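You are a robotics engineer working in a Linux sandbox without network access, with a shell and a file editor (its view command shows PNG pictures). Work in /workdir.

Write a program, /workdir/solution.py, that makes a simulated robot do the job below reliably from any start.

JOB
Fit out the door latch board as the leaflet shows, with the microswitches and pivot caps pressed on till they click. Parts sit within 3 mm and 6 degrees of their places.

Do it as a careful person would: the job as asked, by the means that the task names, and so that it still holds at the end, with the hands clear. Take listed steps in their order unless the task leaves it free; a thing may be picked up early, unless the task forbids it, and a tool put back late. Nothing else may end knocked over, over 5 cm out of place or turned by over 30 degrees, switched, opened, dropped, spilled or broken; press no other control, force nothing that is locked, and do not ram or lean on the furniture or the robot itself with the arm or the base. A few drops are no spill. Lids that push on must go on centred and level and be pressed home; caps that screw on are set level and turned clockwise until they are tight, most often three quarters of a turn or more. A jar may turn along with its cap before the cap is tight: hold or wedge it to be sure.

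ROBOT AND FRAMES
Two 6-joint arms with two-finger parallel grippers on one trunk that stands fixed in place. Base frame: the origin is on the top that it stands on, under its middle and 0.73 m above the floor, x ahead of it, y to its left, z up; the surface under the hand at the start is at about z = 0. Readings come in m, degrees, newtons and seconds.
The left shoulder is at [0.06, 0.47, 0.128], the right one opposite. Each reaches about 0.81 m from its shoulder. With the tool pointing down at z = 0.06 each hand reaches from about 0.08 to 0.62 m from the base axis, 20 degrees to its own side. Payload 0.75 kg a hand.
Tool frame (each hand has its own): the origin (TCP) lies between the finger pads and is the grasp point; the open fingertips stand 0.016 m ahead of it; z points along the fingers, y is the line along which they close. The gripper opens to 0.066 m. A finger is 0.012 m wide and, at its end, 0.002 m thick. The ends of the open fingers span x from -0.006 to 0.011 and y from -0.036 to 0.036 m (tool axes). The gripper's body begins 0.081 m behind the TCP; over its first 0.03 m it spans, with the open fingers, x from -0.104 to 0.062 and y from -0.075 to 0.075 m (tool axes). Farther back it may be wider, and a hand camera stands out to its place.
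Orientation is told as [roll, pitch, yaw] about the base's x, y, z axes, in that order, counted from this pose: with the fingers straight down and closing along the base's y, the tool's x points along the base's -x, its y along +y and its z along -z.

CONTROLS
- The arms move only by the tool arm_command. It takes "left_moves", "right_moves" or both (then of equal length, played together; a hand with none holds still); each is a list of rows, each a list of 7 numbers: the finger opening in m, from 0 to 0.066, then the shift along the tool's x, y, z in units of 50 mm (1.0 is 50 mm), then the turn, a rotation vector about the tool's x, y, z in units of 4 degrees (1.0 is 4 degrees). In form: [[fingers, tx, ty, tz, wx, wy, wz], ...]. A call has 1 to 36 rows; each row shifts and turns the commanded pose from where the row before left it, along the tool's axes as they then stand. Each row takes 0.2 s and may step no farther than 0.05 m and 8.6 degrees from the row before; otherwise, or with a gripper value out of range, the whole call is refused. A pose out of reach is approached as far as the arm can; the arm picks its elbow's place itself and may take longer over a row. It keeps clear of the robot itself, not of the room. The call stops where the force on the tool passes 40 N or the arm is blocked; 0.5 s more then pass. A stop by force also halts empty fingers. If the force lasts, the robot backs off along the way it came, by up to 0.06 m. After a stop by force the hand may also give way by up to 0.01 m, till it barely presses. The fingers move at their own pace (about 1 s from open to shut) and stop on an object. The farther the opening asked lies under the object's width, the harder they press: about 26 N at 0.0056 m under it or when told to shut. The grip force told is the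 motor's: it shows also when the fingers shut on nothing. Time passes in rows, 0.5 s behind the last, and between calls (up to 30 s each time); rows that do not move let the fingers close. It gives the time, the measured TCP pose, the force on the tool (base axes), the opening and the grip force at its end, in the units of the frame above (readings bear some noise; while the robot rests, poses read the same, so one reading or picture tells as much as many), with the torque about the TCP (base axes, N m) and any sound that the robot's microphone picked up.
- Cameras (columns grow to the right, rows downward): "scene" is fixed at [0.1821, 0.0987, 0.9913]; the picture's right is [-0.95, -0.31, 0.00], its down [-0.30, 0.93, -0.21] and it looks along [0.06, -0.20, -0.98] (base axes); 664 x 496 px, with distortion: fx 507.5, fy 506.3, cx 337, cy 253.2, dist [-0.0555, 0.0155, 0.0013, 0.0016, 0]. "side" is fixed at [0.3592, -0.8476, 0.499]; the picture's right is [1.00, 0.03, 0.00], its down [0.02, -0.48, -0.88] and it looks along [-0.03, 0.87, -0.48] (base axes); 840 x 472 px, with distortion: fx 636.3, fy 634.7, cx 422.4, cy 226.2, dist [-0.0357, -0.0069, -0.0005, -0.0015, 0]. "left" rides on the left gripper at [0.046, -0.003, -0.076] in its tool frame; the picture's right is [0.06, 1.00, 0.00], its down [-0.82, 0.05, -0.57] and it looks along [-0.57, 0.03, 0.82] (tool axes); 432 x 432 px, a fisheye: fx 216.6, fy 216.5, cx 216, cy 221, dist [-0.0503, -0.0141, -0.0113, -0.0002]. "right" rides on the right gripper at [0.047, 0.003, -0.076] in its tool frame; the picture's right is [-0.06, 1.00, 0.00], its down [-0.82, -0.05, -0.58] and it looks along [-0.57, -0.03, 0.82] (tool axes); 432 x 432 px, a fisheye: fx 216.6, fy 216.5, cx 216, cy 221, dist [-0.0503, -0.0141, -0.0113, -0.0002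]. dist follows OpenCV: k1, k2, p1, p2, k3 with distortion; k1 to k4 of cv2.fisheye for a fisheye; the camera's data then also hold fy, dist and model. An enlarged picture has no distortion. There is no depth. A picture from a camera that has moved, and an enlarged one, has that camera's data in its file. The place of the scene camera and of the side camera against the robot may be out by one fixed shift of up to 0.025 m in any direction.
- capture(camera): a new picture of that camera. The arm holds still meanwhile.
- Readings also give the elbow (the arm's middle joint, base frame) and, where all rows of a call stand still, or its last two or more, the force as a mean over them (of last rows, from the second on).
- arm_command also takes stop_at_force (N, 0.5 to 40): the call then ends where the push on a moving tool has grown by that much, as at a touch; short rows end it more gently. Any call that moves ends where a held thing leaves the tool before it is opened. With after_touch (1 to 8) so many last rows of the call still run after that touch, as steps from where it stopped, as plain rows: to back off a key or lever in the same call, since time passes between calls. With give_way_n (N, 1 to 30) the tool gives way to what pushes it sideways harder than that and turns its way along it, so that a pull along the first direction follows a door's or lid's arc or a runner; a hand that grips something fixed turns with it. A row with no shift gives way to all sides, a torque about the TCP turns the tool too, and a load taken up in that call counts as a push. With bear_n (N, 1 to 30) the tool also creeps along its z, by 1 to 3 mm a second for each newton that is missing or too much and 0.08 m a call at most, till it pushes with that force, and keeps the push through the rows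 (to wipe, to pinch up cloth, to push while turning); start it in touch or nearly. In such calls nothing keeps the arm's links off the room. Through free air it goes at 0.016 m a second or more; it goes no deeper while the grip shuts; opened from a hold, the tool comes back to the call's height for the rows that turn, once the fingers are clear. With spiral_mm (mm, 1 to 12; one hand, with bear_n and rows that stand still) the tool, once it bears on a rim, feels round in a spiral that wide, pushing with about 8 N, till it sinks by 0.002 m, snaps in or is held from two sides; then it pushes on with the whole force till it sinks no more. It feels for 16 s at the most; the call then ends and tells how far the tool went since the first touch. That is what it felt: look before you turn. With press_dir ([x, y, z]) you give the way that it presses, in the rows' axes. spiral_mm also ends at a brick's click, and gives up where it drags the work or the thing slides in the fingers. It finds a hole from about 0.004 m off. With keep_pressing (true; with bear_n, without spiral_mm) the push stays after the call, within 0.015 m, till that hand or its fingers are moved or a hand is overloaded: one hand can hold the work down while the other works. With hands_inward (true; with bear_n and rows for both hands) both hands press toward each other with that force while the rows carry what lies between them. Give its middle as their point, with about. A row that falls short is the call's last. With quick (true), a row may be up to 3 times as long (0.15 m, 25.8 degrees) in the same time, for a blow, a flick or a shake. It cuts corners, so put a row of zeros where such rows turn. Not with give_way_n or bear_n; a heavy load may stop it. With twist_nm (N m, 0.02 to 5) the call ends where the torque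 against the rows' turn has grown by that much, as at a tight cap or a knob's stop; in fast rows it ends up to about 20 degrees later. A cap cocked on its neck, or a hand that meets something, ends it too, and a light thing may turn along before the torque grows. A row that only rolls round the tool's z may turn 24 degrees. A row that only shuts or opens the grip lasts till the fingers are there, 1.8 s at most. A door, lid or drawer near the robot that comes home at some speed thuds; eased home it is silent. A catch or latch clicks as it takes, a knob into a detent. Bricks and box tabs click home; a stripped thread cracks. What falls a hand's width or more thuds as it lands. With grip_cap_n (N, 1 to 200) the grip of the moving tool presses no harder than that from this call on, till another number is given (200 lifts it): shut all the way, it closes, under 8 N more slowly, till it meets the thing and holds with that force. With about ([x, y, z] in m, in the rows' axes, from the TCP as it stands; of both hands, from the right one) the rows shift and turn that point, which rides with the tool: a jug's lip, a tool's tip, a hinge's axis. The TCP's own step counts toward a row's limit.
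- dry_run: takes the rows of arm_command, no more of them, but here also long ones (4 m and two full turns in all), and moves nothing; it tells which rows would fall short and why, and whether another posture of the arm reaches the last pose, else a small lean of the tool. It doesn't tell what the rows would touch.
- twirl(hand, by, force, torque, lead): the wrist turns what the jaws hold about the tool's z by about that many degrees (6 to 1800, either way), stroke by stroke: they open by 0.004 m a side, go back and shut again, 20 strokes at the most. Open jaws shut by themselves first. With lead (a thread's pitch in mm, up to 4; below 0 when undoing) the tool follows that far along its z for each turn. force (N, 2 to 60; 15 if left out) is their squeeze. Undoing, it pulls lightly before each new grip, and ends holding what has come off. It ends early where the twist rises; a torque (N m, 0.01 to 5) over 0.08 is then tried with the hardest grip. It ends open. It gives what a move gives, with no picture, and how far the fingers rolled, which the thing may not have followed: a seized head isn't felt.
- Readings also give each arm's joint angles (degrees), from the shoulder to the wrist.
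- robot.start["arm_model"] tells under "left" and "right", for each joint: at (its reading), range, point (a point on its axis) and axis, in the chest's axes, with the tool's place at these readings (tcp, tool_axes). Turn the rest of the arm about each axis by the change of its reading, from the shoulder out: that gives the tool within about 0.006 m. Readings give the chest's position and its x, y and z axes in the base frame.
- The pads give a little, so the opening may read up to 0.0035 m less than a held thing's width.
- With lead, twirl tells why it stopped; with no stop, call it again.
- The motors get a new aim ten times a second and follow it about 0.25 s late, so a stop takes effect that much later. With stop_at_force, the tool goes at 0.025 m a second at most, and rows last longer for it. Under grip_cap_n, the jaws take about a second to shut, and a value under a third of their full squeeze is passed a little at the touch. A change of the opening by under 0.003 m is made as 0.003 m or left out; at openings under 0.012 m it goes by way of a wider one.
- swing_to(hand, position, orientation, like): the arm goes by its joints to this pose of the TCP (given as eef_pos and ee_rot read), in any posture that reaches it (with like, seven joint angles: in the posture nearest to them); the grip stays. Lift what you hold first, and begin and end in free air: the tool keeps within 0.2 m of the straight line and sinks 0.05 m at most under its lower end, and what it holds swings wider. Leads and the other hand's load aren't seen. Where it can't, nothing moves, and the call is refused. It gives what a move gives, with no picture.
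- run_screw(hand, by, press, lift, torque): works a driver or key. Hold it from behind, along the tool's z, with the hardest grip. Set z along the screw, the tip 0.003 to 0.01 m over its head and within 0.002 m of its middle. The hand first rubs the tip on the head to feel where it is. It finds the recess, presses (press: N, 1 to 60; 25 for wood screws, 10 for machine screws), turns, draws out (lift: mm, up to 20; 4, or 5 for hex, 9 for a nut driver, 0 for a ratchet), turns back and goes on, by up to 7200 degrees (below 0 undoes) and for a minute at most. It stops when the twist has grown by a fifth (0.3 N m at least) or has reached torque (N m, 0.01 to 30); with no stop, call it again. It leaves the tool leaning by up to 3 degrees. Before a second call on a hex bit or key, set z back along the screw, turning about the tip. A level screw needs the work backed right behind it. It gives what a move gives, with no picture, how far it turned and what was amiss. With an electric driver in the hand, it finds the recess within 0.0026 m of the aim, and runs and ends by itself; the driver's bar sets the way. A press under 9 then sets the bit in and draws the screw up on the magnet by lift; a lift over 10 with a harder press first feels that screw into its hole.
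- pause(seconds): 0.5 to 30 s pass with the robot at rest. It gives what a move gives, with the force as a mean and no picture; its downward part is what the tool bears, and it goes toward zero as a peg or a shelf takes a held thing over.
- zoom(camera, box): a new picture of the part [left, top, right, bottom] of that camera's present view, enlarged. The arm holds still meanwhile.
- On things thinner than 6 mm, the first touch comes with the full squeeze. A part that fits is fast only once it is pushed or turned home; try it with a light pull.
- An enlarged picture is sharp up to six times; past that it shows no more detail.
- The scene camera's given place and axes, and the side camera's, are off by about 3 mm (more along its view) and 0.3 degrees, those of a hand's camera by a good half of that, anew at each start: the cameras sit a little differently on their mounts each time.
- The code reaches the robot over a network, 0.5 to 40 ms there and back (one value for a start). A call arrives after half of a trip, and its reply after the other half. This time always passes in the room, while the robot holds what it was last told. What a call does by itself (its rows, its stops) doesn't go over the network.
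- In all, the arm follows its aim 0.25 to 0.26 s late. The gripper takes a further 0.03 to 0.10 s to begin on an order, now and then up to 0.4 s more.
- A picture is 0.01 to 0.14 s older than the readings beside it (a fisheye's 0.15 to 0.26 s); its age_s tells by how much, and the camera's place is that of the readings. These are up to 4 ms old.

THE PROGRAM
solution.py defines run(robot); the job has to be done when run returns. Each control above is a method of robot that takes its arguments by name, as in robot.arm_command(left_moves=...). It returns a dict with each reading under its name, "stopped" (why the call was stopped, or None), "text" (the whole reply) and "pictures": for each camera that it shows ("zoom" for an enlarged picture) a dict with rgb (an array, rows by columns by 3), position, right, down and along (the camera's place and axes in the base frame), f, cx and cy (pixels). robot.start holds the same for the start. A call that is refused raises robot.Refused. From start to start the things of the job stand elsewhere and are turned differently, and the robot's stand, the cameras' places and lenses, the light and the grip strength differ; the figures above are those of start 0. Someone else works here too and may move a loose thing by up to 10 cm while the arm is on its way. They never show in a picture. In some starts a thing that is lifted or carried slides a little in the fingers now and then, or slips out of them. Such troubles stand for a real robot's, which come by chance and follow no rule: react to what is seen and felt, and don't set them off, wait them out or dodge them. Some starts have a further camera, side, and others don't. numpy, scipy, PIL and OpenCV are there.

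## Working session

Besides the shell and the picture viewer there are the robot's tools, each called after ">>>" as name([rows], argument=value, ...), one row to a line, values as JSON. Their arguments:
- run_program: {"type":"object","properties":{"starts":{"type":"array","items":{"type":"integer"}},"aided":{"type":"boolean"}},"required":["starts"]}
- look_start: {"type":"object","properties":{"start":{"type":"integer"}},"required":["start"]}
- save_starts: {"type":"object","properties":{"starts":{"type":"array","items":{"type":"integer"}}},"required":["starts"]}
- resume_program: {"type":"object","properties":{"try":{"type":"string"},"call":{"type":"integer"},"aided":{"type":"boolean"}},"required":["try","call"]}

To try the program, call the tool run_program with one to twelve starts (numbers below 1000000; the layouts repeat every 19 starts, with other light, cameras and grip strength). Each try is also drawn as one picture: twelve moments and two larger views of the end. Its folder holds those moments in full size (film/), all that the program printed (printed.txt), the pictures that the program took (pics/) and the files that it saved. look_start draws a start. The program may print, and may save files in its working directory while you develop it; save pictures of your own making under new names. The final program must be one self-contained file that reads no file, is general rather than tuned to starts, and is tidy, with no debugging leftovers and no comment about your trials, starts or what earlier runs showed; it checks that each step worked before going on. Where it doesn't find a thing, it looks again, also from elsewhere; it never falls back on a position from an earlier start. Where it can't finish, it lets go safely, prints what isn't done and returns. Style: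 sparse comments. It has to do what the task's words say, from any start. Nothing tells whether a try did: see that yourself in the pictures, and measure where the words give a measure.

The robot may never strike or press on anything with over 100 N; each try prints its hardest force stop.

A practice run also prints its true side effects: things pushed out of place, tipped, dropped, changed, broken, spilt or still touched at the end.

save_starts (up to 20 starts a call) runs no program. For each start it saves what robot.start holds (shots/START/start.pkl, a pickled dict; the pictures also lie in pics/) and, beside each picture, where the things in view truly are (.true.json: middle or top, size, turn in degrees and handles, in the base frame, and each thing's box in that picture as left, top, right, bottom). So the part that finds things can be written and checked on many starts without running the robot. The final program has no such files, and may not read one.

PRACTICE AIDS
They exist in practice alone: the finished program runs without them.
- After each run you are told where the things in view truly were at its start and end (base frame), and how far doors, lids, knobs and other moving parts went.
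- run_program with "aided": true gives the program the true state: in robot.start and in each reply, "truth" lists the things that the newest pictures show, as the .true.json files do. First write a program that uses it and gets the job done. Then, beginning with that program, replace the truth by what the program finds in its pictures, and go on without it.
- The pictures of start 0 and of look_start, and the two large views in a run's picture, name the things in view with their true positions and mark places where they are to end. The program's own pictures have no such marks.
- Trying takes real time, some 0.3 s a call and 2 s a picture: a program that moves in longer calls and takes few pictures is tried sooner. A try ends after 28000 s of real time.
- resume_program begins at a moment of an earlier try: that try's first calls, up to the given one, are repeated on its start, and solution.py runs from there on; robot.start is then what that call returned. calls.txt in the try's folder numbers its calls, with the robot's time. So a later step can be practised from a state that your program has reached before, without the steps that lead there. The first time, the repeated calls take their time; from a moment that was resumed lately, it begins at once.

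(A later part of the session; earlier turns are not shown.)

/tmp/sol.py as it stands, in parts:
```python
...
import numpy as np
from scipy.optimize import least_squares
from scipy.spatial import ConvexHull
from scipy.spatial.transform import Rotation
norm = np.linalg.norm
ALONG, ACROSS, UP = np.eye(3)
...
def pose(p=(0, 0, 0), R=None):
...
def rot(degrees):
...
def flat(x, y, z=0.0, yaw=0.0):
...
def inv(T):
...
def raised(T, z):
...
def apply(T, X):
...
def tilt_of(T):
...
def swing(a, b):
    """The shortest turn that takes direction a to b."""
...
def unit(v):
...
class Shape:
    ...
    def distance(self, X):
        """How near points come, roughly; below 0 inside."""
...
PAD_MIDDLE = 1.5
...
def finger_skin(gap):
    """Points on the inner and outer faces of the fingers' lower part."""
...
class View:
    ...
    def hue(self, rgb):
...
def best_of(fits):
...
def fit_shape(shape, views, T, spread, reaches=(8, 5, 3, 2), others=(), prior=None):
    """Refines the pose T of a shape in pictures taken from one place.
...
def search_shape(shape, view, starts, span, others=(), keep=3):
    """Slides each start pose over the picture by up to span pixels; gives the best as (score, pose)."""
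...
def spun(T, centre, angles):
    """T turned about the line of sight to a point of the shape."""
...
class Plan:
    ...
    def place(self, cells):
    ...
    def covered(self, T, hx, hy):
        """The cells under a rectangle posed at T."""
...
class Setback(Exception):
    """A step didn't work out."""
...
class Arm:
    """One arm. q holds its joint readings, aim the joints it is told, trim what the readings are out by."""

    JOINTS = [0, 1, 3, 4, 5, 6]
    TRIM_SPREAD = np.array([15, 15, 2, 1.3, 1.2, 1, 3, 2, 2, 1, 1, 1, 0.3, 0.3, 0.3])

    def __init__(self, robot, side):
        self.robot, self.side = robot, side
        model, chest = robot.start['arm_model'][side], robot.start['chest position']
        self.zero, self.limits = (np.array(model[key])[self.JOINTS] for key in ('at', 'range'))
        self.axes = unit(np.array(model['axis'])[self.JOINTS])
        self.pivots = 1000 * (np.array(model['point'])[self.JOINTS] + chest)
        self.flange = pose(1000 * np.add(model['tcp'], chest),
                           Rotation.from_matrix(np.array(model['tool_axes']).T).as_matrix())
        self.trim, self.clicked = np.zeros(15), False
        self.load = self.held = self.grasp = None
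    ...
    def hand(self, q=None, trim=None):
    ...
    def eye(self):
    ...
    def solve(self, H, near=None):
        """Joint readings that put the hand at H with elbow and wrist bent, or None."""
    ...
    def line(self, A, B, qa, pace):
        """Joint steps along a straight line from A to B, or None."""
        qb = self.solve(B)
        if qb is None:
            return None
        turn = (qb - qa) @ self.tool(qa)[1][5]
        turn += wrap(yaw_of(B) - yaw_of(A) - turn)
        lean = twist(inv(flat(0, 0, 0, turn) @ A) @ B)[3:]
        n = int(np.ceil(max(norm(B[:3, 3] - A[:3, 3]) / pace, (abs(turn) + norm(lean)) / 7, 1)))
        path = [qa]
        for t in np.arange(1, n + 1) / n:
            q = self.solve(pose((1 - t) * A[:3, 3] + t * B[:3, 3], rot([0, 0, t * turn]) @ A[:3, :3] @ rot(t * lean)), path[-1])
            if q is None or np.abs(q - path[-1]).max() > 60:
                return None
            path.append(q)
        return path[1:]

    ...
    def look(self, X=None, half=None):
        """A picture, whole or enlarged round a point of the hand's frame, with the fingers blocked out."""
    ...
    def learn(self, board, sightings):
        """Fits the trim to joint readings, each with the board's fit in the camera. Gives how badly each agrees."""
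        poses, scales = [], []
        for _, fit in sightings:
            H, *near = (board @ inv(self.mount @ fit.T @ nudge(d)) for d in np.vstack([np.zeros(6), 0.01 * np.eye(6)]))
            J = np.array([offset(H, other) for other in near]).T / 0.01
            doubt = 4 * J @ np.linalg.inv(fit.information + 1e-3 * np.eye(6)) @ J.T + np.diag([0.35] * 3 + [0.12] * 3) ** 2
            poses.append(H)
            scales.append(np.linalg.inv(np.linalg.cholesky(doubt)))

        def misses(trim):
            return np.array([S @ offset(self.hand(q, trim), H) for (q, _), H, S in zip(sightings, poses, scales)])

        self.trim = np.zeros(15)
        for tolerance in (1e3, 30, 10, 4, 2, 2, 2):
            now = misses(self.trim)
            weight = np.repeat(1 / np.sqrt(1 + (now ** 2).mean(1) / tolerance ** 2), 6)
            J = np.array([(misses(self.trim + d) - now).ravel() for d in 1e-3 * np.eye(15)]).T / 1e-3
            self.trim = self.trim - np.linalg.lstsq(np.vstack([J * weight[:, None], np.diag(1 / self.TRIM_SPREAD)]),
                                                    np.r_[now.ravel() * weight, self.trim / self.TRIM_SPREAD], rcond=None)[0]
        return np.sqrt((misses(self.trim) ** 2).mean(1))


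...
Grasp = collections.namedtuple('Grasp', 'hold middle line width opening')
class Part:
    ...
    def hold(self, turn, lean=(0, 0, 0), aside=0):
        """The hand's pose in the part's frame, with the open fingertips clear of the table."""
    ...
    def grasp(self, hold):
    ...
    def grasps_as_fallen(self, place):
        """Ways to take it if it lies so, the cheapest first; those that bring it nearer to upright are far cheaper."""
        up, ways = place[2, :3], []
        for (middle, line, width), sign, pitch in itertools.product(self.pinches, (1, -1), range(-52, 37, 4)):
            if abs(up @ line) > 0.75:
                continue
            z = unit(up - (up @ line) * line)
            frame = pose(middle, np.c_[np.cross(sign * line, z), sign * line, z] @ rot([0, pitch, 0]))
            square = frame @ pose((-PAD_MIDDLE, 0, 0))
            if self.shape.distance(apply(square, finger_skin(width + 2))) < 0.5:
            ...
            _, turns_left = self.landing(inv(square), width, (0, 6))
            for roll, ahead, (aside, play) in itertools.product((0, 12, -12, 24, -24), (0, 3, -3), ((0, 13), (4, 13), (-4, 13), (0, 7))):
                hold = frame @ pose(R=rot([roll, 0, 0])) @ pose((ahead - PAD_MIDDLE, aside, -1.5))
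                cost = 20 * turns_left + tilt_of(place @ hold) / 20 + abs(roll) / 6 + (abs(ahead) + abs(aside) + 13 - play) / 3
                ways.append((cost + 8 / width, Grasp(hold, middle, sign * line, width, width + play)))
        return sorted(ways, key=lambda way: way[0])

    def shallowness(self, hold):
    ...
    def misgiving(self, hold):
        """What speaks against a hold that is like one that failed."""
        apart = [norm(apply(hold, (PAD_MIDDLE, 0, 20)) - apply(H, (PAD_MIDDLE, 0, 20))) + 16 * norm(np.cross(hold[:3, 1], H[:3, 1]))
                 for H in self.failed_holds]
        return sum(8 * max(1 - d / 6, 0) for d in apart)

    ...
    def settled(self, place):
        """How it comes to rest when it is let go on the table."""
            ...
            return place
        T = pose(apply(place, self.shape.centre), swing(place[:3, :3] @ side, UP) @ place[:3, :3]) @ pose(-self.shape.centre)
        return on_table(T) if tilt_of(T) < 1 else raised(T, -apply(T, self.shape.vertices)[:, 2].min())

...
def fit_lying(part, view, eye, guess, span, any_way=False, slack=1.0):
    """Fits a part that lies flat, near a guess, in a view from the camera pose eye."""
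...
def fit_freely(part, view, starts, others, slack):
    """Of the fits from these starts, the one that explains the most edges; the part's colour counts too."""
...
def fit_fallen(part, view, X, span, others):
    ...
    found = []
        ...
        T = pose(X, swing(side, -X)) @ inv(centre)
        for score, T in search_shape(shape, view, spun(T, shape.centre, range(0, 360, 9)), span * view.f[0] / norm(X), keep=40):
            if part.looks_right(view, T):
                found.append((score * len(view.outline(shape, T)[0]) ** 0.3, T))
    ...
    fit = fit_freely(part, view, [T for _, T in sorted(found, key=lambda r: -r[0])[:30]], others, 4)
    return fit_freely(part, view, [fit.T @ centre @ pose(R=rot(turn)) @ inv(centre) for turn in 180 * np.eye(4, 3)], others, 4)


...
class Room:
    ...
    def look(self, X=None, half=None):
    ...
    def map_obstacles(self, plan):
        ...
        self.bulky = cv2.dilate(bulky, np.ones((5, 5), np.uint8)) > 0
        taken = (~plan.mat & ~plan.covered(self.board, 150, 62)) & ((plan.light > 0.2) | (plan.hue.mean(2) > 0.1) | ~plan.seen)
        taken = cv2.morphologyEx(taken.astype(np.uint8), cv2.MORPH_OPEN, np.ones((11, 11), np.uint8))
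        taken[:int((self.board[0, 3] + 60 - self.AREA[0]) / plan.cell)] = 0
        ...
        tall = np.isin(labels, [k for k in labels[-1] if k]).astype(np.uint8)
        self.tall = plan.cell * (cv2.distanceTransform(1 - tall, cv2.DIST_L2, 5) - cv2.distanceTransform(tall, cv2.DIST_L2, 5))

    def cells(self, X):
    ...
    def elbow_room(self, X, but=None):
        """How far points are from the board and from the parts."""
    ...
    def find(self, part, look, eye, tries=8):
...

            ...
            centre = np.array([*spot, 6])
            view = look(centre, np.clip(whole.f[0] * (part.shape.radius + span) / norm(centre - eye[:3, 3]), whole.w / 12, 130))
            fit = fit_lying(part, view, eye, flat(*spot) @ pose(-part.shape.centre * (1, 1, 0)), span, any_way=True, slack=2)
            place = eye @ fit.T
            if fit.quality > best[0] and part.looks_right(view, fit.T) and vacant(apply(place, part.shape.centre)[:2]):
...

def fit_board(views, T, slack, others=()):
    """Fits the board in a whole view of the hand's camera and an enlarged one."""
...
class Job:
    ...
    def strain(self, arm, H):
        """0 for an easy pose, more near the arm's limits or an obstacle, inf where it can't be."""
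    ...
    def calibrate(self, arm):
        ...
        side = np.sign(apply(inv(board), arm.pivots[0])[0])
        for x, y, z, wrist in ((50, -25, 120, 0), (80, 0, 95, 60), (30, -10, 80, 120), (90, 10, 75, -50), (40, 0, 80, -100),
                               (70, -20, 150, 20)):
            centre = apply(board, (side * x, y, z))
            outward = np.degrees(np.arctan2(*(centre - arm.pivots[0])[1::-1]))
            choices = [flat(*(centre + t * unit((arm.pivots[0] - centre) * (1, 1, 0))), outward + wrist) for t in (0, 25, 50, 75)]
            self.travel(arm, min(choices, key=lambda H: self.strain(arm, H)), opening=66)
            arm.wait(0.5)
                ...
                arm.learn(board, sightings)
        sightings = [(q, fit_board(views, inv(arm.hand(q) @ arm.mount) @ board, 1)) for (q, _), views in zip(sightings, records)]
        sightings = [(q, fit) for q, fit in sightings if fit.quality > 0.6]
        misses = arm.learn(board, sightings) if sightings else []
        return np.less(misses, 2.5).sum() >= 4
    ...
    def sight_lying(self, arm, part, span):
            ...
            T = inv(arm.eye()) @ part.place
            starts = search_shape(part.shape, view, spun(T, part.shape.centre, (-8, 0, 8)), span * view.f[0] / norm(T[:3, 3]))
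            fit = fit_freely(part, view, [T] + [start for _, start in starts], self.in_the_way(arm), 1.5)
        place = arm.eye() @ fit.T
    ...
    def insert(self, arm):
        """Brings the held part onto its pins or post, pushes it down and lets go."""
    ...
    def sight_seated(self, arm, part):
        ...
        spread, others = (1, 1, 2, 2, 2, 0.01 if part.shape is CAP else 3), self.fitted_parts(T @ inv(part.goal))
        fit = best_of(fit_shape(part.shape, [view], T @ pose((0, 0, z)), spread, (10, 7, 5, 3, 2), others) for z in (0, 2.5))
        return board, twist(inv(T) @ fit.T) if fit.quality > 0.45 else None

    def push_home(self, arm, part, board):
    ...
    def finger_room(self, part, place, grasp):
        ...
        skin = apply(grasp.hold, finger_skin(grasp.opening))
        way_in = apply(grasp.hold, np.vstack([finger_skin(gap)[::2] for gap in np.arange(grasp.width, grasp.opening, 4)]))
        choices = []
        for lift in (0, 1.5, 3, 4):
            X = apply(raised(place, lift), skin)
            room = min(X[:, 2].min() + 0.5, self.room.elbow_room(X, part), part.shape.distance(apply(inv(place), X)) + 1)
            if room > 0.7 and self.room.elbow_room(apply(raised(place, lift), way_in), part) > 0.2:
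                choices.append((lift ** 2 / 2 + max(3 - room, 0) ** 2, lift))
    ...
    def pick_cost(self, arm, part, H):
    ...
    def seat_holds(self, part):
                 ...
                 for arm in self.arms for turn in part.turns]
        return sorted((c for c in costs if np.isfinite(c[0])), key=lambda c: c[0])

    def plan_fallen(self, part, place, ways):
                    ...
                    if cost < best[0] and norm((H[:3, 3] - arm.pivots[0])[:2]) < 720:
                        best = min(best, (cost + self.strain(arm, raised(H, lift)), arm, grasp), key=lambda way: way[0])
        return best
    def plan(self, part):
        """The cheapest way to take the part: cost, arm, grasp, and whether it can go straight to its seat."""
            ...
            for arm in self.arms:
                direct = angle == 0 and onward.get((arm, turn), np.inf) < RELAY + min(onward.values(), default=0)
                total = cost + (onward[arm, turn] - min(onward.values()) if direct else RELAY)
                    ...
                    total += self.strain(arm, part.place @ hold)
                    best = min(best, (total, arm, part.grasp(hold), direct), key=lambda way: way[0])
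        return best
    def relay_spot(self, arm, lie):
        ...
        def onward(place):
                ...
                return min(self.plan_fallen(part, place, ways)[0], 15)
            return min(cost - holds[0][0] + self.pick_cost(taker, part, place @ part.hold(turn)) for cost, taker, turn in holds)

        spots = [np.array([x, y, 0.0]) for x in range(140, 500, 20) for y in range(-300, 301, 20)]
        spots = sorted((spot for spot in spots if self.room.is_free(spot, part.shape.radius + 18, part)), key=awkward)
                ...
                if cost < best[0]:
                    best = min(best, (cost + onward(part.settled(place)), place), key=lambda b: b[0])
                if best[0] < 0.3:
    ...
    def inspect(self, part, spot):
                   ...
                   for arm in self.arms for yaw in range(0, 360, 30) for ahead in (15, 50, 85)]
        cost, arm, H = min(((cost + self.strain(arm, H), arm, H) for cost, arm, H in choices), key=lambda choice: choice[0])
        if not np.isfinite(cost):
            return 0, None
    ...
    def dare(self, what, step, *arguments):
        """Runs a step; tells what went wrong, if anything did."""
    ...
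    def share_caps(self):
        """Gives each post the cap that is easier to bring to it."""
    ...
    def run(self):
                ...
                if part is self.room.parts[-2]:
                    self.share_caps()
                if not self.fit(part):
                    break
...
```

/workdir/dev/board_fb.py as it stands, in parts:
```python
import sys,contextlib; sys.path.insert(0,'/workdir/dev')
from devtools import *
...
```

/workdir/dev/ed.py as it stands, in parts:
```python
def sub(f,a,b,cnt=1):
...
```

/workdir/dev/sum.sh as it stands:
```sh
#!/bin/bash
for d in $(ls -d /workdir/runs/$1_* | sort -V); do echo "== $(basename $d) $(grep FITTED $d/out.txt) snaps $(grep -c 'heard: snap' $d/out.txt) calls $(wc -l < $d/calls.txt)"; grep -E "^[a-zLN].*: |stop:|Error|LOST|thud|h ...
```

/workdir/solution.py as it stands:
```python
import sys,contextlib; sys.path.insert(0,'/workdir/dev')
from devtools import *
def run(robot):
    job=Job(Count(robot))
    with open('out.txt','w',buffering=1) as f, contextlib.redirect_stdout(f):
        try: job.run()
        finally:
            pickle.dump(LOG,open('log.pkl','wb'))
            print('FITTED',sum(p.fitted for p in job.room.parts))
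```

```bash
cd /workdir/dev && cat > /tmp/e1.py <<'EOF'
import sys; sys.path.insert(0,'/workdir/dev')
from ed import *
sub('a_geom.py','from scipy.optimize import least_squares\n','')
sub('e_arm.py','''            q = self.solve(pose((1 - t) * A[:3, 3] + t * B[:3, 3], rot([0, 0, t * turn]) @ A[:3, :3] @ rot(t * lean)), path[-1])
''','''            R = rot([0, 0, t * turn]) @ A[:3, :3] @ rot(t * lean)
            q = self.solve(pose((1 - t) * A[:3, 3] + t * B[:3, 3], R), path[-1])
''')
sub('e_arm.py','''            doubt = 4 * J @ np.linalg.inv(fit.information + 1e-3 * np.eye(6)) @ J.T + np.diag([0.35] * 3 + [0.12] * 3) ** 2
''','''            doubt = 4 * J @ np.linalg.inv(fit.information + 1e-3 * np.eye(6)) @ J.T + self.UNSTEADINESS
''')
sub('e_arm.py','''0.3, 0.3, 0.3])

''','''0.3, 0.3, 0.3])
    UNSTEADINESS = np.diag([0.35] * 3 + [0.12] * 3) ** 2

''')
sub('e_arm.py','''            self.trim = self.trim - np.linalg.lstsq(np.vstack([J * weight[:, None], np.diag(1 / self.TRIM_SPREAD)]),
                                                    np.r_[now.ravel() * weight, self.trim / self.TRIM_SPREAD], rcond=None)[0]
''','''            A = np.vstack([J * weight[:, None], np.diag(1 / self.TRIM_SPREAD)])
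            b = np.r_[now.ravel() * weight, self.trim / self.TRIM_SPREAD]
            self.trim = self.trim - np.linalg.lstsq(A, b, rcond=None)[0]
''')
sub('f_parts.py','''            for roll, ahead, (aside, play) in itertools.product((0, 12, -12, 24, -24), (0, 3, -3), ((0, 13), (4, 13), (-4, 13), (0, 7))):
''','''            for roll, ahead, (aside, play) in variants:
''')
sub('f_parts.py','''        up, ways = place[2, :3], []
''','''        up, ways = place[2, :3], []
        variants = list(itertools.product((0, 12, -12, 24, -24), (0, 3, -3), ((0, 13), (4, 13), (-4, 13), (0, 7))))
''')
sub('f_parts.py','''                cost = 20 * turns_left + tilt_of(place @ hold) / 20 + abs(roll) / 6 + (abs(ahead) + abs(aside) + 13 - play) / 3
                ways.append((cost + 8 / width, Grasp(hold, middle, sign * line, width, width + play)))
''','''                cost = 20 * turns_left + tilt_of(place @ hold) / 20 + abs(roll) / 6
                cost += (abs(ahead) + abs(aside) + 13 - play) / 3 + 8 / width
                ways.append((cost, Grasp(hold, middle, sign * line, width, width + play)))
''')
sub('f_parts.py','''        apart = [norm(apply(hold, (PAD_MIDDLE, 0, 20)) - apply(H, (PAD_MIDDLE, 0, 20))) + 16 * norm(np.cross(hold[:3, 1], H[:3, 1]))
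                 for H in self.failed_holds]
''','''        knuckle = (PAD_MIDDLE, 0, 20)
        apart = [norm(apply(hold, knuckle) - apply(H, knuckle)) + 16 * norm(np.cross(hold[:3, 1], H[:3, 1]))
                 for H in self.failed_holds]
''')
sub('f_parts.py','''        T = pose(apply(place, self.shape.centre), swing(place[:3, :3] @ side, UP) @ place[:3, :3]) @ pose(-self.shape.centre)
''','''        R = swing(place[:3, :3] @ side, UP) @ place[:3, :3]
        T = pose(apply(place, self.shape.centre), R) @ pose(-self.shape.centre)
''')
sub('f_parts.py','''        for score, T in search_shape(shape, view, spun(T, shape.centre, range(0, 360, 9)), span * view.f[0] / norm(X), keep=40):
''','''        starts = spun(T, shape.centre, range(0, 360, 9))
        for score, T in search_shape(shape, view, starts, span * view.f[0] / norm(X), keep=40):
''')
sub('f_parts.py','''    return fit_freely(part, view, [fit.T @ centre @ pose(R=rot(turn)) @ inv(centre) for turn in 180 * np.eye(4, 3)], others, 4)
''','''    flipped = [fit.T @ centre @ pose(R=rot(turn)) @ inv(centre) for turn in 180 * np.eye(4, 3)]
    return fit_freely(part, view, flipped, others, 4)
''')
sub('g_room.py','''        taken = (~plan.mat & ~plan.covered(self.board, 150, 62)) & ((plan.light > 0.2) | (plan.hue.mean(2) > 0.1) | ~plan.seen)
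''','''        taken = ~plan.mat & ~plan.covered(self.board, 150, 62)
        taken &= (plan.light > 0.2) | (plan.hue.mean(2) > 0.1) | ~plan.seen
''')
sub('g_room.py','''        self.tall = plan.cell * (cv2.distanceTransform(1 - tall, cv2.DIST_L2, 5) - cv2.distanceTransform(tall, cv2.DIST_L2, 5))
''','''        outside, inside = (cv2.distanceTransform(mask, cv2.DIST_L2, 5) for mask in (1 - tall, tall))
        self.tall = plan.cell * (outside - inside)
''')
sub('g_room.py','''            view = look(centre, np.clip(whole.f[0] * (part.shape.radius + span) / norm(centre - eye[:3, 3]), whole.w / 12, 130))
            fit = fit_lying(part, view, eye, flat(*spot) @ pose(-part.shape.centre * (1, 1, 0)), span, any_way=True, slack=2)
''','''            half = whole.f[0] * (part.shape.radius + span) / norm(centre - eye[:3, 3])
            view = look(centre, np.clip(half, whole.w / 12, 130))
            guess = flat(*spot) @ pose(-part.shape.centre * (1, 1, 0))
            fit = fit_lying(part, view, eye, guess, span, any_way=True, slack=2)
''')
sub('h_job.py','''        for x, y, z, wrist in ((50, -25, 120, 0), (80, 0, 95, 60), (30, -10, 80, 120), (90, 10, 75, -50), (40, 0, 80, -100),
                               (70, -20, 150, 20)):
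''','''        for x, y, z, wrist in ((50, -25, 120, 0), (80, 0, 95, 60), (30, -10, 80, 120),
                               (90, 10, 75, -50), (40, 0, 80, -100), (70, -20, 150, 20)):
''')
sub('h_job.py','''            choices = [flat(*(centre + t * unit((arm.pivots[0] - centre) * (1, 1, 0))), outward + wrist) for t in (0, 25, 50, 75)]
''','''            inward = unit((arm.pivots[0] - centre) * (1, 1, 0))
            choices = [flat(*(centre + t * inward), outward + wrist) for t in (0, 25, 50, 75)]
''')
sub('h_job.py','''        sightings = [(q, fit_board(views, inv(arm.hand(q) @ arm.mount) @ board, 1)) for (q, _), views in zip(sightings, records)]
''','''        sightings = [(q, fit_board(views, inv(arm.hand(q) @ arm.mount) @ board, 1))
                     for (q, _), views in zip(sightings, records)]
''')
sub('h_job.py','''            starts = search_shape(part.shape, view, spun(T, part.shape.centre, (-8, 0, 8)), span * view.f[0] / norm(T[:3, 3]))
''','''            starts = spun(T, part.shape.centre, (-8, 0, 8))
            starts = search_shape(part.shape, view, starts, span * view.f[0] / norm(T[:3, 3]))
''')
sub('h_job.py','''        fit = best_of(fit_shape(part.shape, [view], T @ pose((0, 0, z)), spread, (10, 7, 5, 3, 2), others) for z in (0, 2.5))
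''','''        fit = best_of(fit_shape(part.shape, [view], T @ pose((0, 0, z)), spread, (10, 7, 5, 3, 2), others)
                      for z in (0, 2.5))
''')
sub('h_job.py','''        way_in = apply(grasp.hold, np.vstack([finger_skin(gap)[::2] for gap in np.arange(grasp.width, grasp.opening, 4)]))
''','''        gaps = np.arange(grasp.width, grasp.opening, 4)
        way_in = apply(grasp.hold, np.vstack([finger_skin(gap)[::2] for gap in gaps]))
''')
sub('h_job.py','''            room = min(X[:, 2].min() + 0.5, self.room.elbow_room(X, part), part.shape.distance(apply(inv(place), X)) + 1)
''','''            from_part = part.shape.distance(apply(inv(place), X))
            room = min(X[:, 2].min() + 0.5, self.room.elbow_room(X, part), from_part + 1)
''')
sub('h_job.py','''            return min(cost - holds[0][0] + self.pick_cost(taker, part, place @ part.hold(turn)) for cost, taker, turn in holds)
''','''            return min(cost - holds[0][0] + self.pick_cost(taker, part, place @ part.hold(turn))
                       for cost, taker, turn in holds)
''')
sub('h_job.py','''        cost, arm, H = min(((cost + self.strain(arm, H), arm, H) for cost, arm, H in choices), key=lambda choice: choice[0])
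''','''        cost, arm, H = cheapest((cost + self.strain(arm, H), arm, H) for cost, arm, H in choices)
''')
sub('h_job.py','''best = min(best, (cost + self.strain(arm, raised(H, lift)), arm, grasp), key=lambda way: way[0])''','''best = cheapest([best, (cost + self.strain(arm, raised(H, lift)), arm, grasp)])''')
sub('h_job.py','''best = min(best, (total, arm, part.grasp(hold), direct), key=lambda way: way[0])''','''best = cheapest([best, (total, arm, part.grasp(hold), direct)])''')
sub('h_job.py','''best = min(best, (cost + onward(part.settled(place)), place), key=lambda b: b[0])''','''best = cheapest([best, (cost + onward(part.settled(place)), place)])''')
sub('h_job.py','''def fit_board(views''','''def cheapest(choices):
    return min(choices, key=lambda choice: choice[0])


def fit_board(views''')
sub('h_job.py','''        return sorted((c for c in costs if np.isfinite(c[0])), key=lambda c: c[0])
''','''        if not np.isfinite(cheapest(costs)[0]):
            raise Setback('its seat is out of reach')
        return sorted((c for c in costs if np.isfinite(c[0])), key=lambda c: c[0])
''')
sub('h_job.py',"RELAY + min(onward.values(), default=0)","RELAY + min(onward.values())")
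sub('h_job.py',"                    self.share_caps()\n","                    self.dare('pivot caps', self.share_caps)\n")
EOF
python /tmp/e1.py && cd .. && python dev/build.py /tmp/sol.py && python dev/lint.py /tmp/sol.py; grep -n least_squares dev/*.py | head; cat dev/core.py; sed -n 1,200p dev/devtools.py
```

```text
1677 lines
dev/good_022.py:11:from scipy.optimize import least_squares
import glob,pickle,sys,os
for f in sorted(glob.glob('/workdir/src/[a-y]_*.py')): exec(compile(open(f).read(),f,'exec'))
from mont import montage
from PIL import Image
np.set_printoptions(suppress=True,linewidth=200)
def draw(view,items,scale=2,gamma=1):
    im=cv2.resize((255*(view.rgb/255.)**gamma).astype(np.uint8),None,fx=scale,fy=scale,interpolation=cv2.INTER_CUBIC)
    for it in items:
        shape,T=it[:2];col=it[2] if len(it)>2 else (255,0,0)
        i,uv,n=view.outline(shape,T,it[3] if len(it)>3 else ())
        for u in np.rint((uv+0.5)*scale-0.5).astype(int): im[u[1]:u[1]+1+(scale>1.5),u[0]:u[0]+1+(scale>1.5)]=col
    return im
import json
def loadpic(path):
    d=json.load(open(path[:-4]+'.json'));d['rgb']=np.array(Image.open(path).convert('RGB'));return d
LOG=[]

def remarks(reply):
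    plain = ('t:', 'left_', 'right_', 'chest ', 'left joints', 'right joints')
    return ' '.join(line for line in reply['text'].splitlines() if not line.startswith(plain))
from core import *
import core,time
SHOTS=[0]
def shot(tag,view,items,gamma=1):
    SHOTS[0]+=1;Image.fromarray(draw(view,items,2,gamma)).save(f'o{Count.n:03d}_{tag}.jpg',quality=85)
core.shot=shot
class Count:
    n=0
    def __init__(s,robot,n=0): s._r=robot;Count.n=n;s.start=robot.start;s.Refused=robot.Refused;s.last=robot.start
    def __getattr__(s,k):
        f=getattr(s._r,k)
        def g(*a,**kw):
            Count.n+=1;s.last=f(*a,**kw);return s.last
        return g
def save(job,tag,**extra):
    r=job.robot;job.robot=job.room.robot=None
    keep=[a.reply for a in job.arms]
    for a in job.arms: a.robot=None;a.reply={k:v for k,v in a.reply.items() if k!='pictures'}
    pickle.dump((job,extra),open(f'ck{Count.n:03d}_{tag}.pkl','wb'));print('## checkpoint',Count.n,tag)
    job.robot=job.room.robot=r
    for a in job.arms: a.robot=r
core.save=save
def load(robot,run,n):
    job,extra=pickle.load(open(glob.glob(f'/workdir/runs/{run}/ck{n:03d}_*.pkl')[0],'rb'))
    r=Count(robot,n);job.robot=job.room.robot=r
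    for a in job.arms: a.robot=r
    return job,extra

class Dropper(Count):
    """Practice only: opens the fingers somewhere on a long carry."""
    def __init__(s,robot,n=0,seed=0):
        super().__init__(robot,n);s.armed=None;s.rng=np.random.default_rng(seed);s.job=None;s.truth={}
    def __getattr__(s,k):
        g=Count.__getattr__(s,k)
        def h(*a,**kw):
            if k=='arm_command' and s.armed is not None:
                for arm in s.job.arms:
                    rows=kw.get(arm.side+'_moves')
                    if rows and arm.load is s.armed and len(rows)>5 and norm(np.sum(rows,0)[1:3])>1 and arm.hand()[2,3]>50:
                        r=int(np.clip(len(rows)-2-s.rng.integers(0,5) if s.rng.random()<0.7 else s.rng.integers(1,len(rows)-2),1,99))
                        rows=[list(x) for x in rows[:r+2]]
                        for x in rows[max(r-1,0):]: x[0]=(arm.load.width+6)/1000
                        g(**{arm.side+'_moves':rows})
                        out=g(**{arm.side+'_moves':[[0]*7]*3});out['stopped']='DROPPED (practice)';s.armed=None
                        return out
            out=g(*a,**kw)
            if isinstance(out,dict) and out.get('truth'): s.truth=out['truth']
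            return out
        return h
```

```bash
cd /workdir && ls runs | grep ^028; dev/sum.sh 028 120 3; cp dev/drop2.py solution.py
```

```text
028_start4011
028_start4013
028_start4015
028_start4016
028_start4017
028_start4018
== 028_start4011 FITTED 7 snaps 5 calls 922
      1    stop: DROPPED (practice) |  114.0
      1 grey microswitch: it slipped out of the fingers
      1    stop: DROPPED (practice) |  211.2
== 028_start4013 FITTED 2 snaps 2 calls 691
      1    stop: DROPPED (practice) |  160.9
      1 grey microswitch: it slipped out of the fingers
      1    stop: DROPPED (practice) |  324.3
== 028_start4015 FITTED 7 snaps 5 calls 737
      1    stop: DROPPED (practice) |  114.7
      1 grey microswitch: it slipped out of the fingers
      1    stop: DROPPED (practice) |  237.2
== 028_start4016 FITTED 7 snaps 5 calls 932
      1    stop: DROPPED (practice) |  112.7
      1 grey microswitch: it slipped out of the fingers
      1    stop: DROPPED (practice) |  284.7
== 028_start4017 FITTED 3 snaps 3 calls 481
      1    stop: DROPPED (practice) |  115.8
      1 grey microswitch: it slipped out of the fingers
      1    stop: DROPPED (practice) |  338.5
== 028_start4018 FITTED 7 snaps 5 calls 847
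      1    stop: DROPPED (practice) |  223.3
      1 red microswitch: it slipped out of the fingers
      1    stop: DROPPED (practice) |  393.8
```

>>> run_program(starts=[4013,4017,4012,4014], aided=true)

```text
start 4013: the program ran to its end; ended at 881 s after 733 calls; force stops 0; side effects: none; picture: runs/033_start4013/film.png
truly, at the start (base frame, m): orange latch lever middle [0.417, 0.011, 0.007], turned 106.0 degrees; yellow latch lever middle [0.213, -0.042, 0.007], turned -89.0 degrees; grey microswitch middle [0.1, 0.017, 0.006], turned 83.0 degrees; red microswitch middle [0.28, -0.281, 0.006], turned 173.0 degrees; blue microswitch middle [0.406, 0.091, 0.006], turned 47.0 degrees; pivot cap middle [0.402, -0.195, 0.006], turned -173.0 degrees; pivot cap middle [0.263, -0.399, 0.006], turned 152.0 degrees; leaflet middle [0.624, -0.034, 0.133], turned -88.0 degrees; fan wheel middle [0.324, 0.331, 0.024], turned -90.0 degrees; terminal cover middle [0.209, 0.34, 0.007], turned -90.0 degrees; fuse carton middle [0.589, 0.29, 0.018], turned -84.0 degrees; orange thrust collar middle [0.209, 0.395, 0.004], turned -90.0 degrees; thumb nut middle [0.339, 0.43, 0.01], turned -90.0 degrees
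truly, at the end (base frame, m): orange latch lever middle [0.301, 0.034, 0.023], turned -90.0 degrees; yellow latch lever middle [0.301, -0.089, 0.023], turned -90.0 degrees; grey microswitch middle [0.328, 0.043, 0.025], turned -90.0 degrees; red microswitch middle [0.31, -0.043, 0.025], turned -90.0 degrees; blue microswitch middle [0.329, -0.119, 0.025], turned -90.0 degrees; pivot cap middle [0.402, -0.195, 0.006], turned -173.0 degrees; pivot cap middle [0.294, -0.203, 0.007], turned 2.0 degrees; blue spacer middle [0.209, 0.44, 0.01], turned -90.0 degrees; blue spacer middle [0.209, 0.485, 0.01], turned -90.0 degrees; orange thrust collar middle [0.209, 0.395, 0.004], turned -90.0 degrees; gold bearing strap middle [0.274, 0.46, 0.006], turned -95.0 degrees; terminal cover middle [0.209, 0.34, 0.007], turned -90.0 degrees; thumb nut middle [0.339, 0.43, 0.01], turned -90.0 degrees; fan wheel middle [0.324, 0.331, 0.024], turned -90.0 degrees; thumb nut middle [0.339, 0.485, 0.01], turned -90.0 degrees; new mica cover middle [0.339, -0.785, 0.006], turned -86.0 degrees

start 4017: the program ran to its end; ended at 1249 s after 1007 calls; force stops 0; side effects: none; picture: runs/033_start4017/film.png
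truly, at the start (base frame, m): orange latch lever middle [0.285, -0.257, 0.007], turned -98.0 degrees; yellow latch lever middle [0.207, -0.092, 0.007], turned -99.0 degrees; grey microswitch middle [0.4, 0.144, 0.006], turned -66.0 degrees; red microswitch middle [0.482, -0.033, 0.006], turned 19.0 degrees; blue microswitch middle [0.414, 0.213, 0.006], turned -165.0 degrees; pivot cap middle [0.451, -0.12, 0.006], turned 70.0 degrees; pivot cap middle [0.237, -0.169, 0.006], turned -43.0 degrees; fan wheel middle [0.374, 0.331, 0.024], turned -90.0 degrees; terminal cover middle [0.259, 0.34, 0.007], turned -90.0 degrees; leaflet middle [0.658, -0.105, 0.133], turned -90.0 degrees; orange thrust collar middle [0.259, 0.395, 0.004], turned -90.0 degrees; thumb nut middle [0.389, 0.43, 0.01], turned -90.0 degrees; fuse carton middle [0.639, 0.29, 0.018], turned -84.0 degrees; blue spacer middle [0.259, 0.44, 0.01], turned -90.0 degrees; gold bearing strap middle [0.324, 0.46, 0.006], turned -95.0 degrees
truly, at the end (base frame, m): orange latch lever middle [0.352, 0.033, 0.023], turned -90.0 degrees; yellow latch lever middle [0.351, -0.089, 0.023], turned -90.0 degrees; grey microswitch middle [0.378, 0.043, 0.025], turned -90.0 degrees; red microswitch middle [0.36, -0.043, 0.025], turned -90.0 degrees; blue microswitch middle [0.379, -0.119, 0.025], turned -90.0 degrees; pivot cap middle [0.345, -0.082, 0.037], turned -38.0 degrees; pivot cap middle [0.345, 0.01, 0.037], turned -121.0 degrees; orange thrust collar middle [0.259, 0.395, 0.004], turned -90.0 degrees; terminal cover middle [0.259, 0.34, 0.007], turned -90.0 degrees; fan wheel middle [0.374, 0.331, 0.024], turned -90.0 degrees

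start 4012: the program ran to its end; ended at 1449 s after 1113 calls; force stops 0; side effects: none; picture: runs/033_start4012/film.png
truly, at the start (base frame, m): orange latch lever middle [0.477, -0.047, 0.007], turned 37.0 degrees; yellow latch lever middle [0.466, 0.112, 0.007], turned 30.0 degrees; grey microswitch middle [0.342, 0.215, 0.006], turned -120.0 degrees; red microswitch middle [0.466, -0.166, 0.006], turned -52.0 degrees; blue microswitch middle [0.224, -0.011, 0.006], turned 111.0 degrees; pivot cap middle [0.275, -0.015, 0.006], turned 16.0 degrees; pivot cap middle [0.517, -0.212, 0.006], turned 159.0 degrees; fan wheel middle [0.374, 0.381, 0.024], turned -90.0 degrees; terminal cover middle [0.259, 0.39, 0.007], turned -90.0 degrees; leaflet middle [0.651, 0.022, 0.133], turned -89.0 degrees; orange thrust collar middle [0.259, 0.445, 0.004], turned -90.0 degrees; thumb nut middle [0.389, 0.48, 0.01], turned -90.0 degrees; fuse carton middle [0.639, 0.34, 0.018], turned -84.0 degrees; blue spacer middle [0.259, 0.49, 0.01], turned -90.0 degrees; gold bearing strap middle [0.324, 0.51, 0.006], turned -95.0 degrees; thumb nut middle [0.389, 0.535, 0.01], turned -90.0 degrees
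truly, at the end (base frame, m): orange latch lever middle [0.351, 0.083, 0.023], turned -90.0 degrees; yellow latch lever middle [0.351, -0.039, 0.023], turned -90.0 degrees; grey microswitch middle [0.378, 0.093, 0.025], turned -90.0 degrees; red microswitch middle [0.234, 0.08, 0.006], turned 42.0 degrees; blue microswitch middle [0.379, -0.069, 0.025], turned -90.0 degrees; pivot cap middle [0.345, 0.06, 0.037], turned -35.0 degrees; pivot cap middle [0.345, -0.032, 0.037], turned -89.0 degrees; blue spacer middle [0.259, 0.49, 0.01], turned -90.0 degrees; orange thrust collar middle [0.259, 0.445, 0.004], turned -90.0 degrees; terminal cover middle [0.259, 0.39, 0.007], turned -90.0 degrees; blue spacer middle [0.259, 0.535, 0.01], turned -90.0 degrees; gold bearing strap middle [0.324, 0.51, 0.006], turned -95.0 degrees; fan wheel middle [0.374, 0.381, 0.024], turned -90.0 degrees; thumb nut middle [0.389, 0.48, 0.01], turned -90.0 degrees; thumb nut middle [0.389, 0.535, 0.01], turned -90.0 degrees; fan bracket middle [0.354, 0.66, 0.049], turned -90.0 degrees

start 4014: the program ran to its end; ended at 1642 s after 1327 calls; force stops 0; side effects: none; picture: runs/033_start4014/film.png
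truly, at the start (base frame, m): orange latch lever middle [0.471, -0.178, 0.007], turned 161.0 degrees; yellow latch lever middle [0.366, 0.229, 0.007], turned -168.0 degrees; grey microswitch middle [0.44, 0.201, 0.006], turned -147.0 degrees; red microswitch middle [0.223, -0.086, 0.006], turned 175.0 degrees; blue microswitch middle [0.24, 0.212, 0.006], turned -167.0 degrees; pivot cap middle [0.12, -0.024, 0.006], turned 2.0 degrees; pivot cap middle [0.276, -0.143, 0.006], turned -134.0 degrees; fan wheel middle [0.374, 0.381, 0.024], turned -90.0 degrees; terminal cover middle [0.259, 0.39, 0.007], turned -90.0 degrees; leaflet middle [0.646, 0.036, 0.133], turned -93.0 degrees; orange thrust collar middle [0.259, 0.445, 0.004], turned -90.0 degrees; thumb nut middle [0.389, 0.48, 0.01], turned -90.0 degrees; blue spacer middle [0.259, 0.49, 0.01], turned -90.0 degrees; diode carton middle [0.639, -0.34, 0.025], turned -99.0 degrees; fuse carton middle [0.639, 0.34, 0.018], turned -84.0 degrees; gold bearing strap middle [0.324, 0.51, 0.006], turned -95.0 degrees
truly, at the end (base frame, m): orange latch lever middle [0.351, 0.083, 0.023], turned -90.0 degrees; yellow latch lever middle [0.351, -0.039, 0.023], turned -89.0 degrees; grey microswitch middle [0.378, 0.093, 0.025], turned -90.0 degrees; red microswitch middle [0.36, 0.007, 0.025], turned -90.0 degrees; blue microswitch middle [0.379, -0.069, 0.025], turned -90.0 degrees; pivot cap middle [0.345, 0.06, 0.037], turned 121.0 degrees; pivot cap middle [0.174, 0.017, 0.006], turned 68.0 degrees; blue spacer middle [0.259, 0.49, 0.01], turned -90.0 degrees; orange thrust collar middle [0.259, 0.445, 0.004], turned -90.0 degrees; terminal cover middle [0.259, 0.39, 0.007], turned -90.0 degrees; blue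 spacer middle [0.259, 0.535, 0.01], turned -90.0 degrees; gold bearing strap middle [0.324, 0.51, 0.006], turned -95.0 degrees; fan wheel middle [0.374, 0.381, 0.024], turned -90.0 degrees; thumb nut middle [0.389, 0.48, 0.01], turned -90.0 degrees; thumb nut middle [0.389, 0.535, 0.01], turned -90.0 degrees; fan bracket middle [0.354, 0.66, 0.049], turned -90.0 degrees
```

```bash
cd /workdir; dev/sum.sh 033 120 0; cat dev/story.sh; dev/story.sh 033_start4013 | tail -40 | cut -c1-200
```

```text
== 033_start4012 FITTED 7 snaps 5 calls 1113
== 033_start4013 FITTED 5 snaps 3 calls 730
== 033_start4014 FITTED 6 snaps 4 calls 1327
== 033_start4017 FITTED 7 snaps 5 calls 1007
#!/bin/bash
for d in "$@"; do echo "== $d"; grep -E "^[a-zLNTF].* |TRUTH|inspect|landing|stop:|Error|thud" /workdir/runs/$d/out.txt | grep -vE "^board|DROPPED|slipped out" | sed -E 's/ (micro|latch |pivot )[a-z]*//; s/\. / /g; s/\.\]/]/g; s/ +/ /g' | cut -c1-130; done
 inspect [182 66] 0.89 438 tilt 180 [-113 -122 7] True
grey [-113 -122 7] tilt 180 left relay 24.9 lean 52 aside 0 pinch (10, 0, 5.5) 18 31
 landing tilt 90 hand 37
grey [-180 17 20] tilt 90 left relay 2.0 lean 32 aside 0 pinch (6, 0, 5.5) 18 31
 landing tilt 10 hand 51
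grey [-182 15 5] tilt 0 left direct 0.0 lean 0 aside 0 pinch (4, 0, 4) 18 32
red [251 -29 6] tilt 0 right direct 0.0 lean 0 aside 0 pinch (4, 0, 4) 18 32
blue [-121 97 5] tilt 0 left relay 4.0 lean 0 aside 0 pinch (4, 0, 4) 18 32
 TRUTH blue [-89 -5 22] tilt 0
 inspect [295 45] 0.9 422 tilt 1 [-89 -4 22] True
blue [-89 -4 22] tilt 1 left relay 3.0 lean 8 aside 0 pinch (6, 0, 5.5) 18 31
 landing tilt 0 hand 8
blue [ -41 -145 6] tilt 0 right direct 0.0 lean 0 aside 0 pinch (4, 0, 4) 18 32
orange [-41 109 7] tilt 0 left direct 0.8 lean 0 aside 0 pinch (0, 0, 5) 15 29
 TRUTH orange [-72 5 23] tilt 0
 inspect [304 28] 0.88 343 tilt 2 [-72 5 22] True
orange [-72 5 22] tilt 2 left relay 0.6 lean 1 aside 0 pinch (0, 0, 13) 15 28
 landing tilt 0 hand 2
orange [-102 -145 7] tilt 0 left direct 0.0 lean 0 aside 0 pinch (0, 0, 5) 15 29
yellow [ 12 -96 7] tilt 0 right direct 0.0 lean 0 aside 0 pinch (0, 0, 5) 15 29
first [370 -45 6] tilt 0 right direct 0.0 lean 0 aside 0 pinch (0, 0, 4.5) 15 29
 TRUTH [164 92 6] tilt 0
 TRUTH [172 -16 7] tilt 90
first: no free way
 TRUTH [164 92 6] tilt 0
 TRUTH [172 -16 7] tilt 90
first: no free way
 TRUTH [164 92 6] tilt 0
 TRUTH [172 -16 7] tilt 90
 inspect [ 301 -613] 0.0 0 tilt 36 [615 17 151] False
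 inspect [ 93 -576] 0.52 226 tilt 62 [ 530 -202 12] True
 inspect [ 103 -573] 0.36 187 tilt 121 [ 533 -200 4] False
 stop: None | right hand out of reach, approached as far as the arm can: row 9 (row 9: the arm would meet the robot's body; short 
first: the arm was stopped
right hand: it found no way there; nothing moved
right hand: it found no way there; nothing moved
right hand: it found no way there; nothing moved
right hand: no free way
Not done: first, second pivot cap
FITTED 5
```

```bash
cd /workdir && dev/story.sh 033_start4012 | grep -n -i -A14 "^red" | head -70 | cut -c1-200; echo; echo ======; dev/story.sh 033_start4014 | tail -30 | cut -c1-200
```

```text
3:red [187 107 6] tilt 0 right direct 0.2 lean 0 aside 0 pinch (4, 0, 4) 18 32
4- TRUTH red [79 76 6] tilt 0
5- inspect [407 -68] 0.92 428 tilt 2 [78 74 8] True
6:red [78 74 5] tilt 0 right direct 0.0 lean 0 aside 0 pinch (4, 0, 4) 18 32
7-blue [ 32 -135 6] tilt 0 right direct 0.0 lean 0 aside 0 pinch (4, 0, 4) 18 32
8-orange [ 67 119 7] tilt 0 right relay 7.0 lean 18 aside 0 pinch (0, 0, 5) 15 29
9- TRUTH orange [37 1 24] tilt 90
10- inspect [336 -34] 0.82 362 tilt 91 [35 -2 24] True
11-orange [35 -2 24] tilt 91 right relay 77.3 lean 23 aside 4 pinch (0, 0, 7) 14.0 27.0
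12-orange: the fingers missed it
13- TRUTH orange [37 1 24] tilt 90
14- inspect [337 -34] 0.83 307 tilt 91 [35 -1 24] True
15-orange [35 -1 24] tilt 91 right relay 74.7 lean 26 aside -4 pinch (0, 0, 7) 14.0 27.0
16-orange: the fingers missed it
17- TRUTH orange [33 2 24] tilt 85
18- inspect [337 -32] 0.87 376 tilt 85 [30 -1 24] True
19-orange [30 -1 24] tilt 85 right relay 68.2 lean 6 aside -4 pinch (0, 0, 7) 14.0 27.0
20-orange: the fingers missed it

======
second [ 8 -186 6] tilt 180 left relay 22.1 lean 32 aside 0 pinch (0, 0, 5.5) 15 28
second: it is not where it was
 TRUTH [-39 -20 37] tilt 0
 TRUTH [ 6 -192 7] tilt 168
 inspect [179 -0] 0.7 255 tilt 4 [ 11 -186 7] True
 inspect [179 -5] 0.69 218 tilt 175 [ 9 -185 6] True
 inspect [178 -2] 0.68 221 tilt 179 [ 5 -187 5] True
 inspect [179 0] 0.71 255 tilt 4 [ 11 -187 7] True
second [ 11 -187 7] tilt 4 left relay 0.5 lean 0 aside 0 pinch (0, 0, 5.5) 15 28
second: it is not where it was
 TRUTH [-39 -20 37] tilt 0
 TRUTH [ 6 -192 7] tilt 168
 inspect [179 -1] 0.73 221 tilt 179 [ 10 -186 8] True
 inspect [179 -4] 0.73 222 tilt 179 [ 6 -186 6] True
second [ 6 -186 6] tilt 179 left relay 22.1 lean 32 aside 0 pinch (0, 0, 5.5) 15 28
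second: it is not where it was
 TRUTH [-39 -20 37] tilt 0
 TRUTH [ 6 -192 7] tilt 168
 inspect [179 -0] 0.71 224 tilt 176 [ 10 -187 5] True
 inspect [178 -4] 0.77 222 tilt 179 [ 10 -186 8] True
second [ 10 -186 8] tilt 179 left relay 22.1 lean 32 aside 0 pinch (0, 0, 5.5) 15 28
 landing tilt 180 hand 21
second [ 7 -185 6] tilt 180 left relay 22.1 lean 32 aside 0 pinch (0, 0, 5.5) 15 28
 landing tilt 180 hand 24
second [ -95 -146 6] tilt 180 left relay 22.1 lean 32 aside 0 pinch (0, 0, 5.5) 15 28
 landing tilt 180 hand 22
second [ 8 -185 6] tilt 180 left relay 22.1 lean 32 aside 0 pinch (0, 0, 5.5) 15 28
 landing tilt 180 hand 22
Not done: second
FITTED 6
```

```bash
cd /workdir && for d in runs/*/; do n=$(basename $d); f=$d/out.txt; [ -f $f ] || f=$d/printed.txt; [ -f $f ] || continue; a=$(grep -c "slipped out" $f); b=$(grep -c DROPPED $f); [ $a -gt $b ] && echo "$n slipped $a forced $b"; done; ls runs | cut -c1-3 | uniq -c | awk '{printf "%s:%s ", $2,$1}'; echo; dev/story.sh 033_start4012 | sed -n 20,60p | cut -c1-200
```

```text
024_start3006 slipped 1 forced 0
002:1 003:1 004:1 005:1 006:1 007:6 008:3 009:1 010:1 011:1 012:1 013:1 014:1 015:1 016:6 017:12 020:12 021:4 022:12 023:5 024:12 025:8 026:6 027:6 028:6 029:3 030:2 031:12 032:12 033:4 
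orange: the fingers missed it
 TRUTH orange [34 2 24] tilt 84
 inspect [337 -32] 0.8 346 tilt 78 [30 -1 25] True
orange [30 -1 25] tilt 78 left relay 7.8 lean 33 aside -4 pinch (0, 0, 13) 15 28
orange: the fingers missed it
 TRUTH orange [29 -2 24] tilt 90
 inspect [335 -28] 0.84 352 tilt 92 [28 -4 24] True
orange [28 -4 24] tilt 92 left relay 67.6 lean 20 aside 0 pinch (0, 0, 7) 14.0 27.0
 landing tilt 89 hand 0
orange [ -72 -118 16] tilt 89 right relay 5.9 lean 53 aside 0 pinch (-46, 14, 5) 8 21
orange: it is not where it was
 TRUTH orange [ -67 -115 8] tilt 90
 inspect [215 78] 0.83 378 tilt 91 [ -70 -118 8] True
orange [ -70 -118 8] tilt 91 right relay 6.4 lean 46 aside 0 pinch (0, 0, 13) 15 28
orange: the fingers missed it
 TRUTH orange [-87 -95 7] tilt 0
 inspect [243 99] 0.87 430 tilt 2 [-90 -98 7] True
orange [-90 -98 7] tilt 0 left direct 0.0 lean 0 aside 0 pinch (0, 0, 5) 15 29
yellow [-92 108 7] tilt 0 left relay 4.0 lean 0 aside 0 pinch (0, 0, 5) 15 29
 TRUTH yellow [-50 -67 11] tilt 39
 inspect [272 58] 0.91 460 tilt 39 [-51 -69 11] True
yellow [-51 -69 11] tilt 39 left relay 1.1 lean 12 aside 0 pinch (0, 0, 13) 15 28
 landing tilt 0 hand 36
yellow [ 8 -157 7] tilt 0 right direct 0.0 lean 0 aside 0 pinch (0, 0, 5) 15 29
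first [ 36 -84 6] tilt 0 left direct 0.0 lean 0 aside 0 pinch (0, 0, 4.5) 15 29
 TRUTH [-27 -44 19] tilt 90
 TRUTH [234 161 6] tilt 0
 inspect [213 64] 0.29 218 tilt 141 [ -67 -137 8] False
 inspect [293 36] 0.72 216 tilt 91 [-30 -49 16] True
 inspect [289 38] 0.76 229 tilt 90 [-29 -47 18] True
first [-29 -47 18] tilt 90 left relay 21.3 lean 8 aside 0 pinch (0, 0, 6) 12 25
 landing tilt 90 hand 2
first: the hand does not get down to its place
 landing tilt 90 hand 2
 TRUTH [-91 -97 7] tilt 90
 TRUTH [234 161 6] tilt 0
 inspect [213 64] 0.38 219 tilt 87 [ -71 -137 1] False
 inspect [236 100] 0.73 262 tilt 92 [-95 -99 5] True
 inspect [238 103] 0.86 229 tilt 90 [ -93 -100 6] True
first [ -93 -100 6] tilt 90 left relay 3.2 lean 32 aside 0 pinch (0, 0, 5.5) 15 28
 landing tilt 10 hand 48
```

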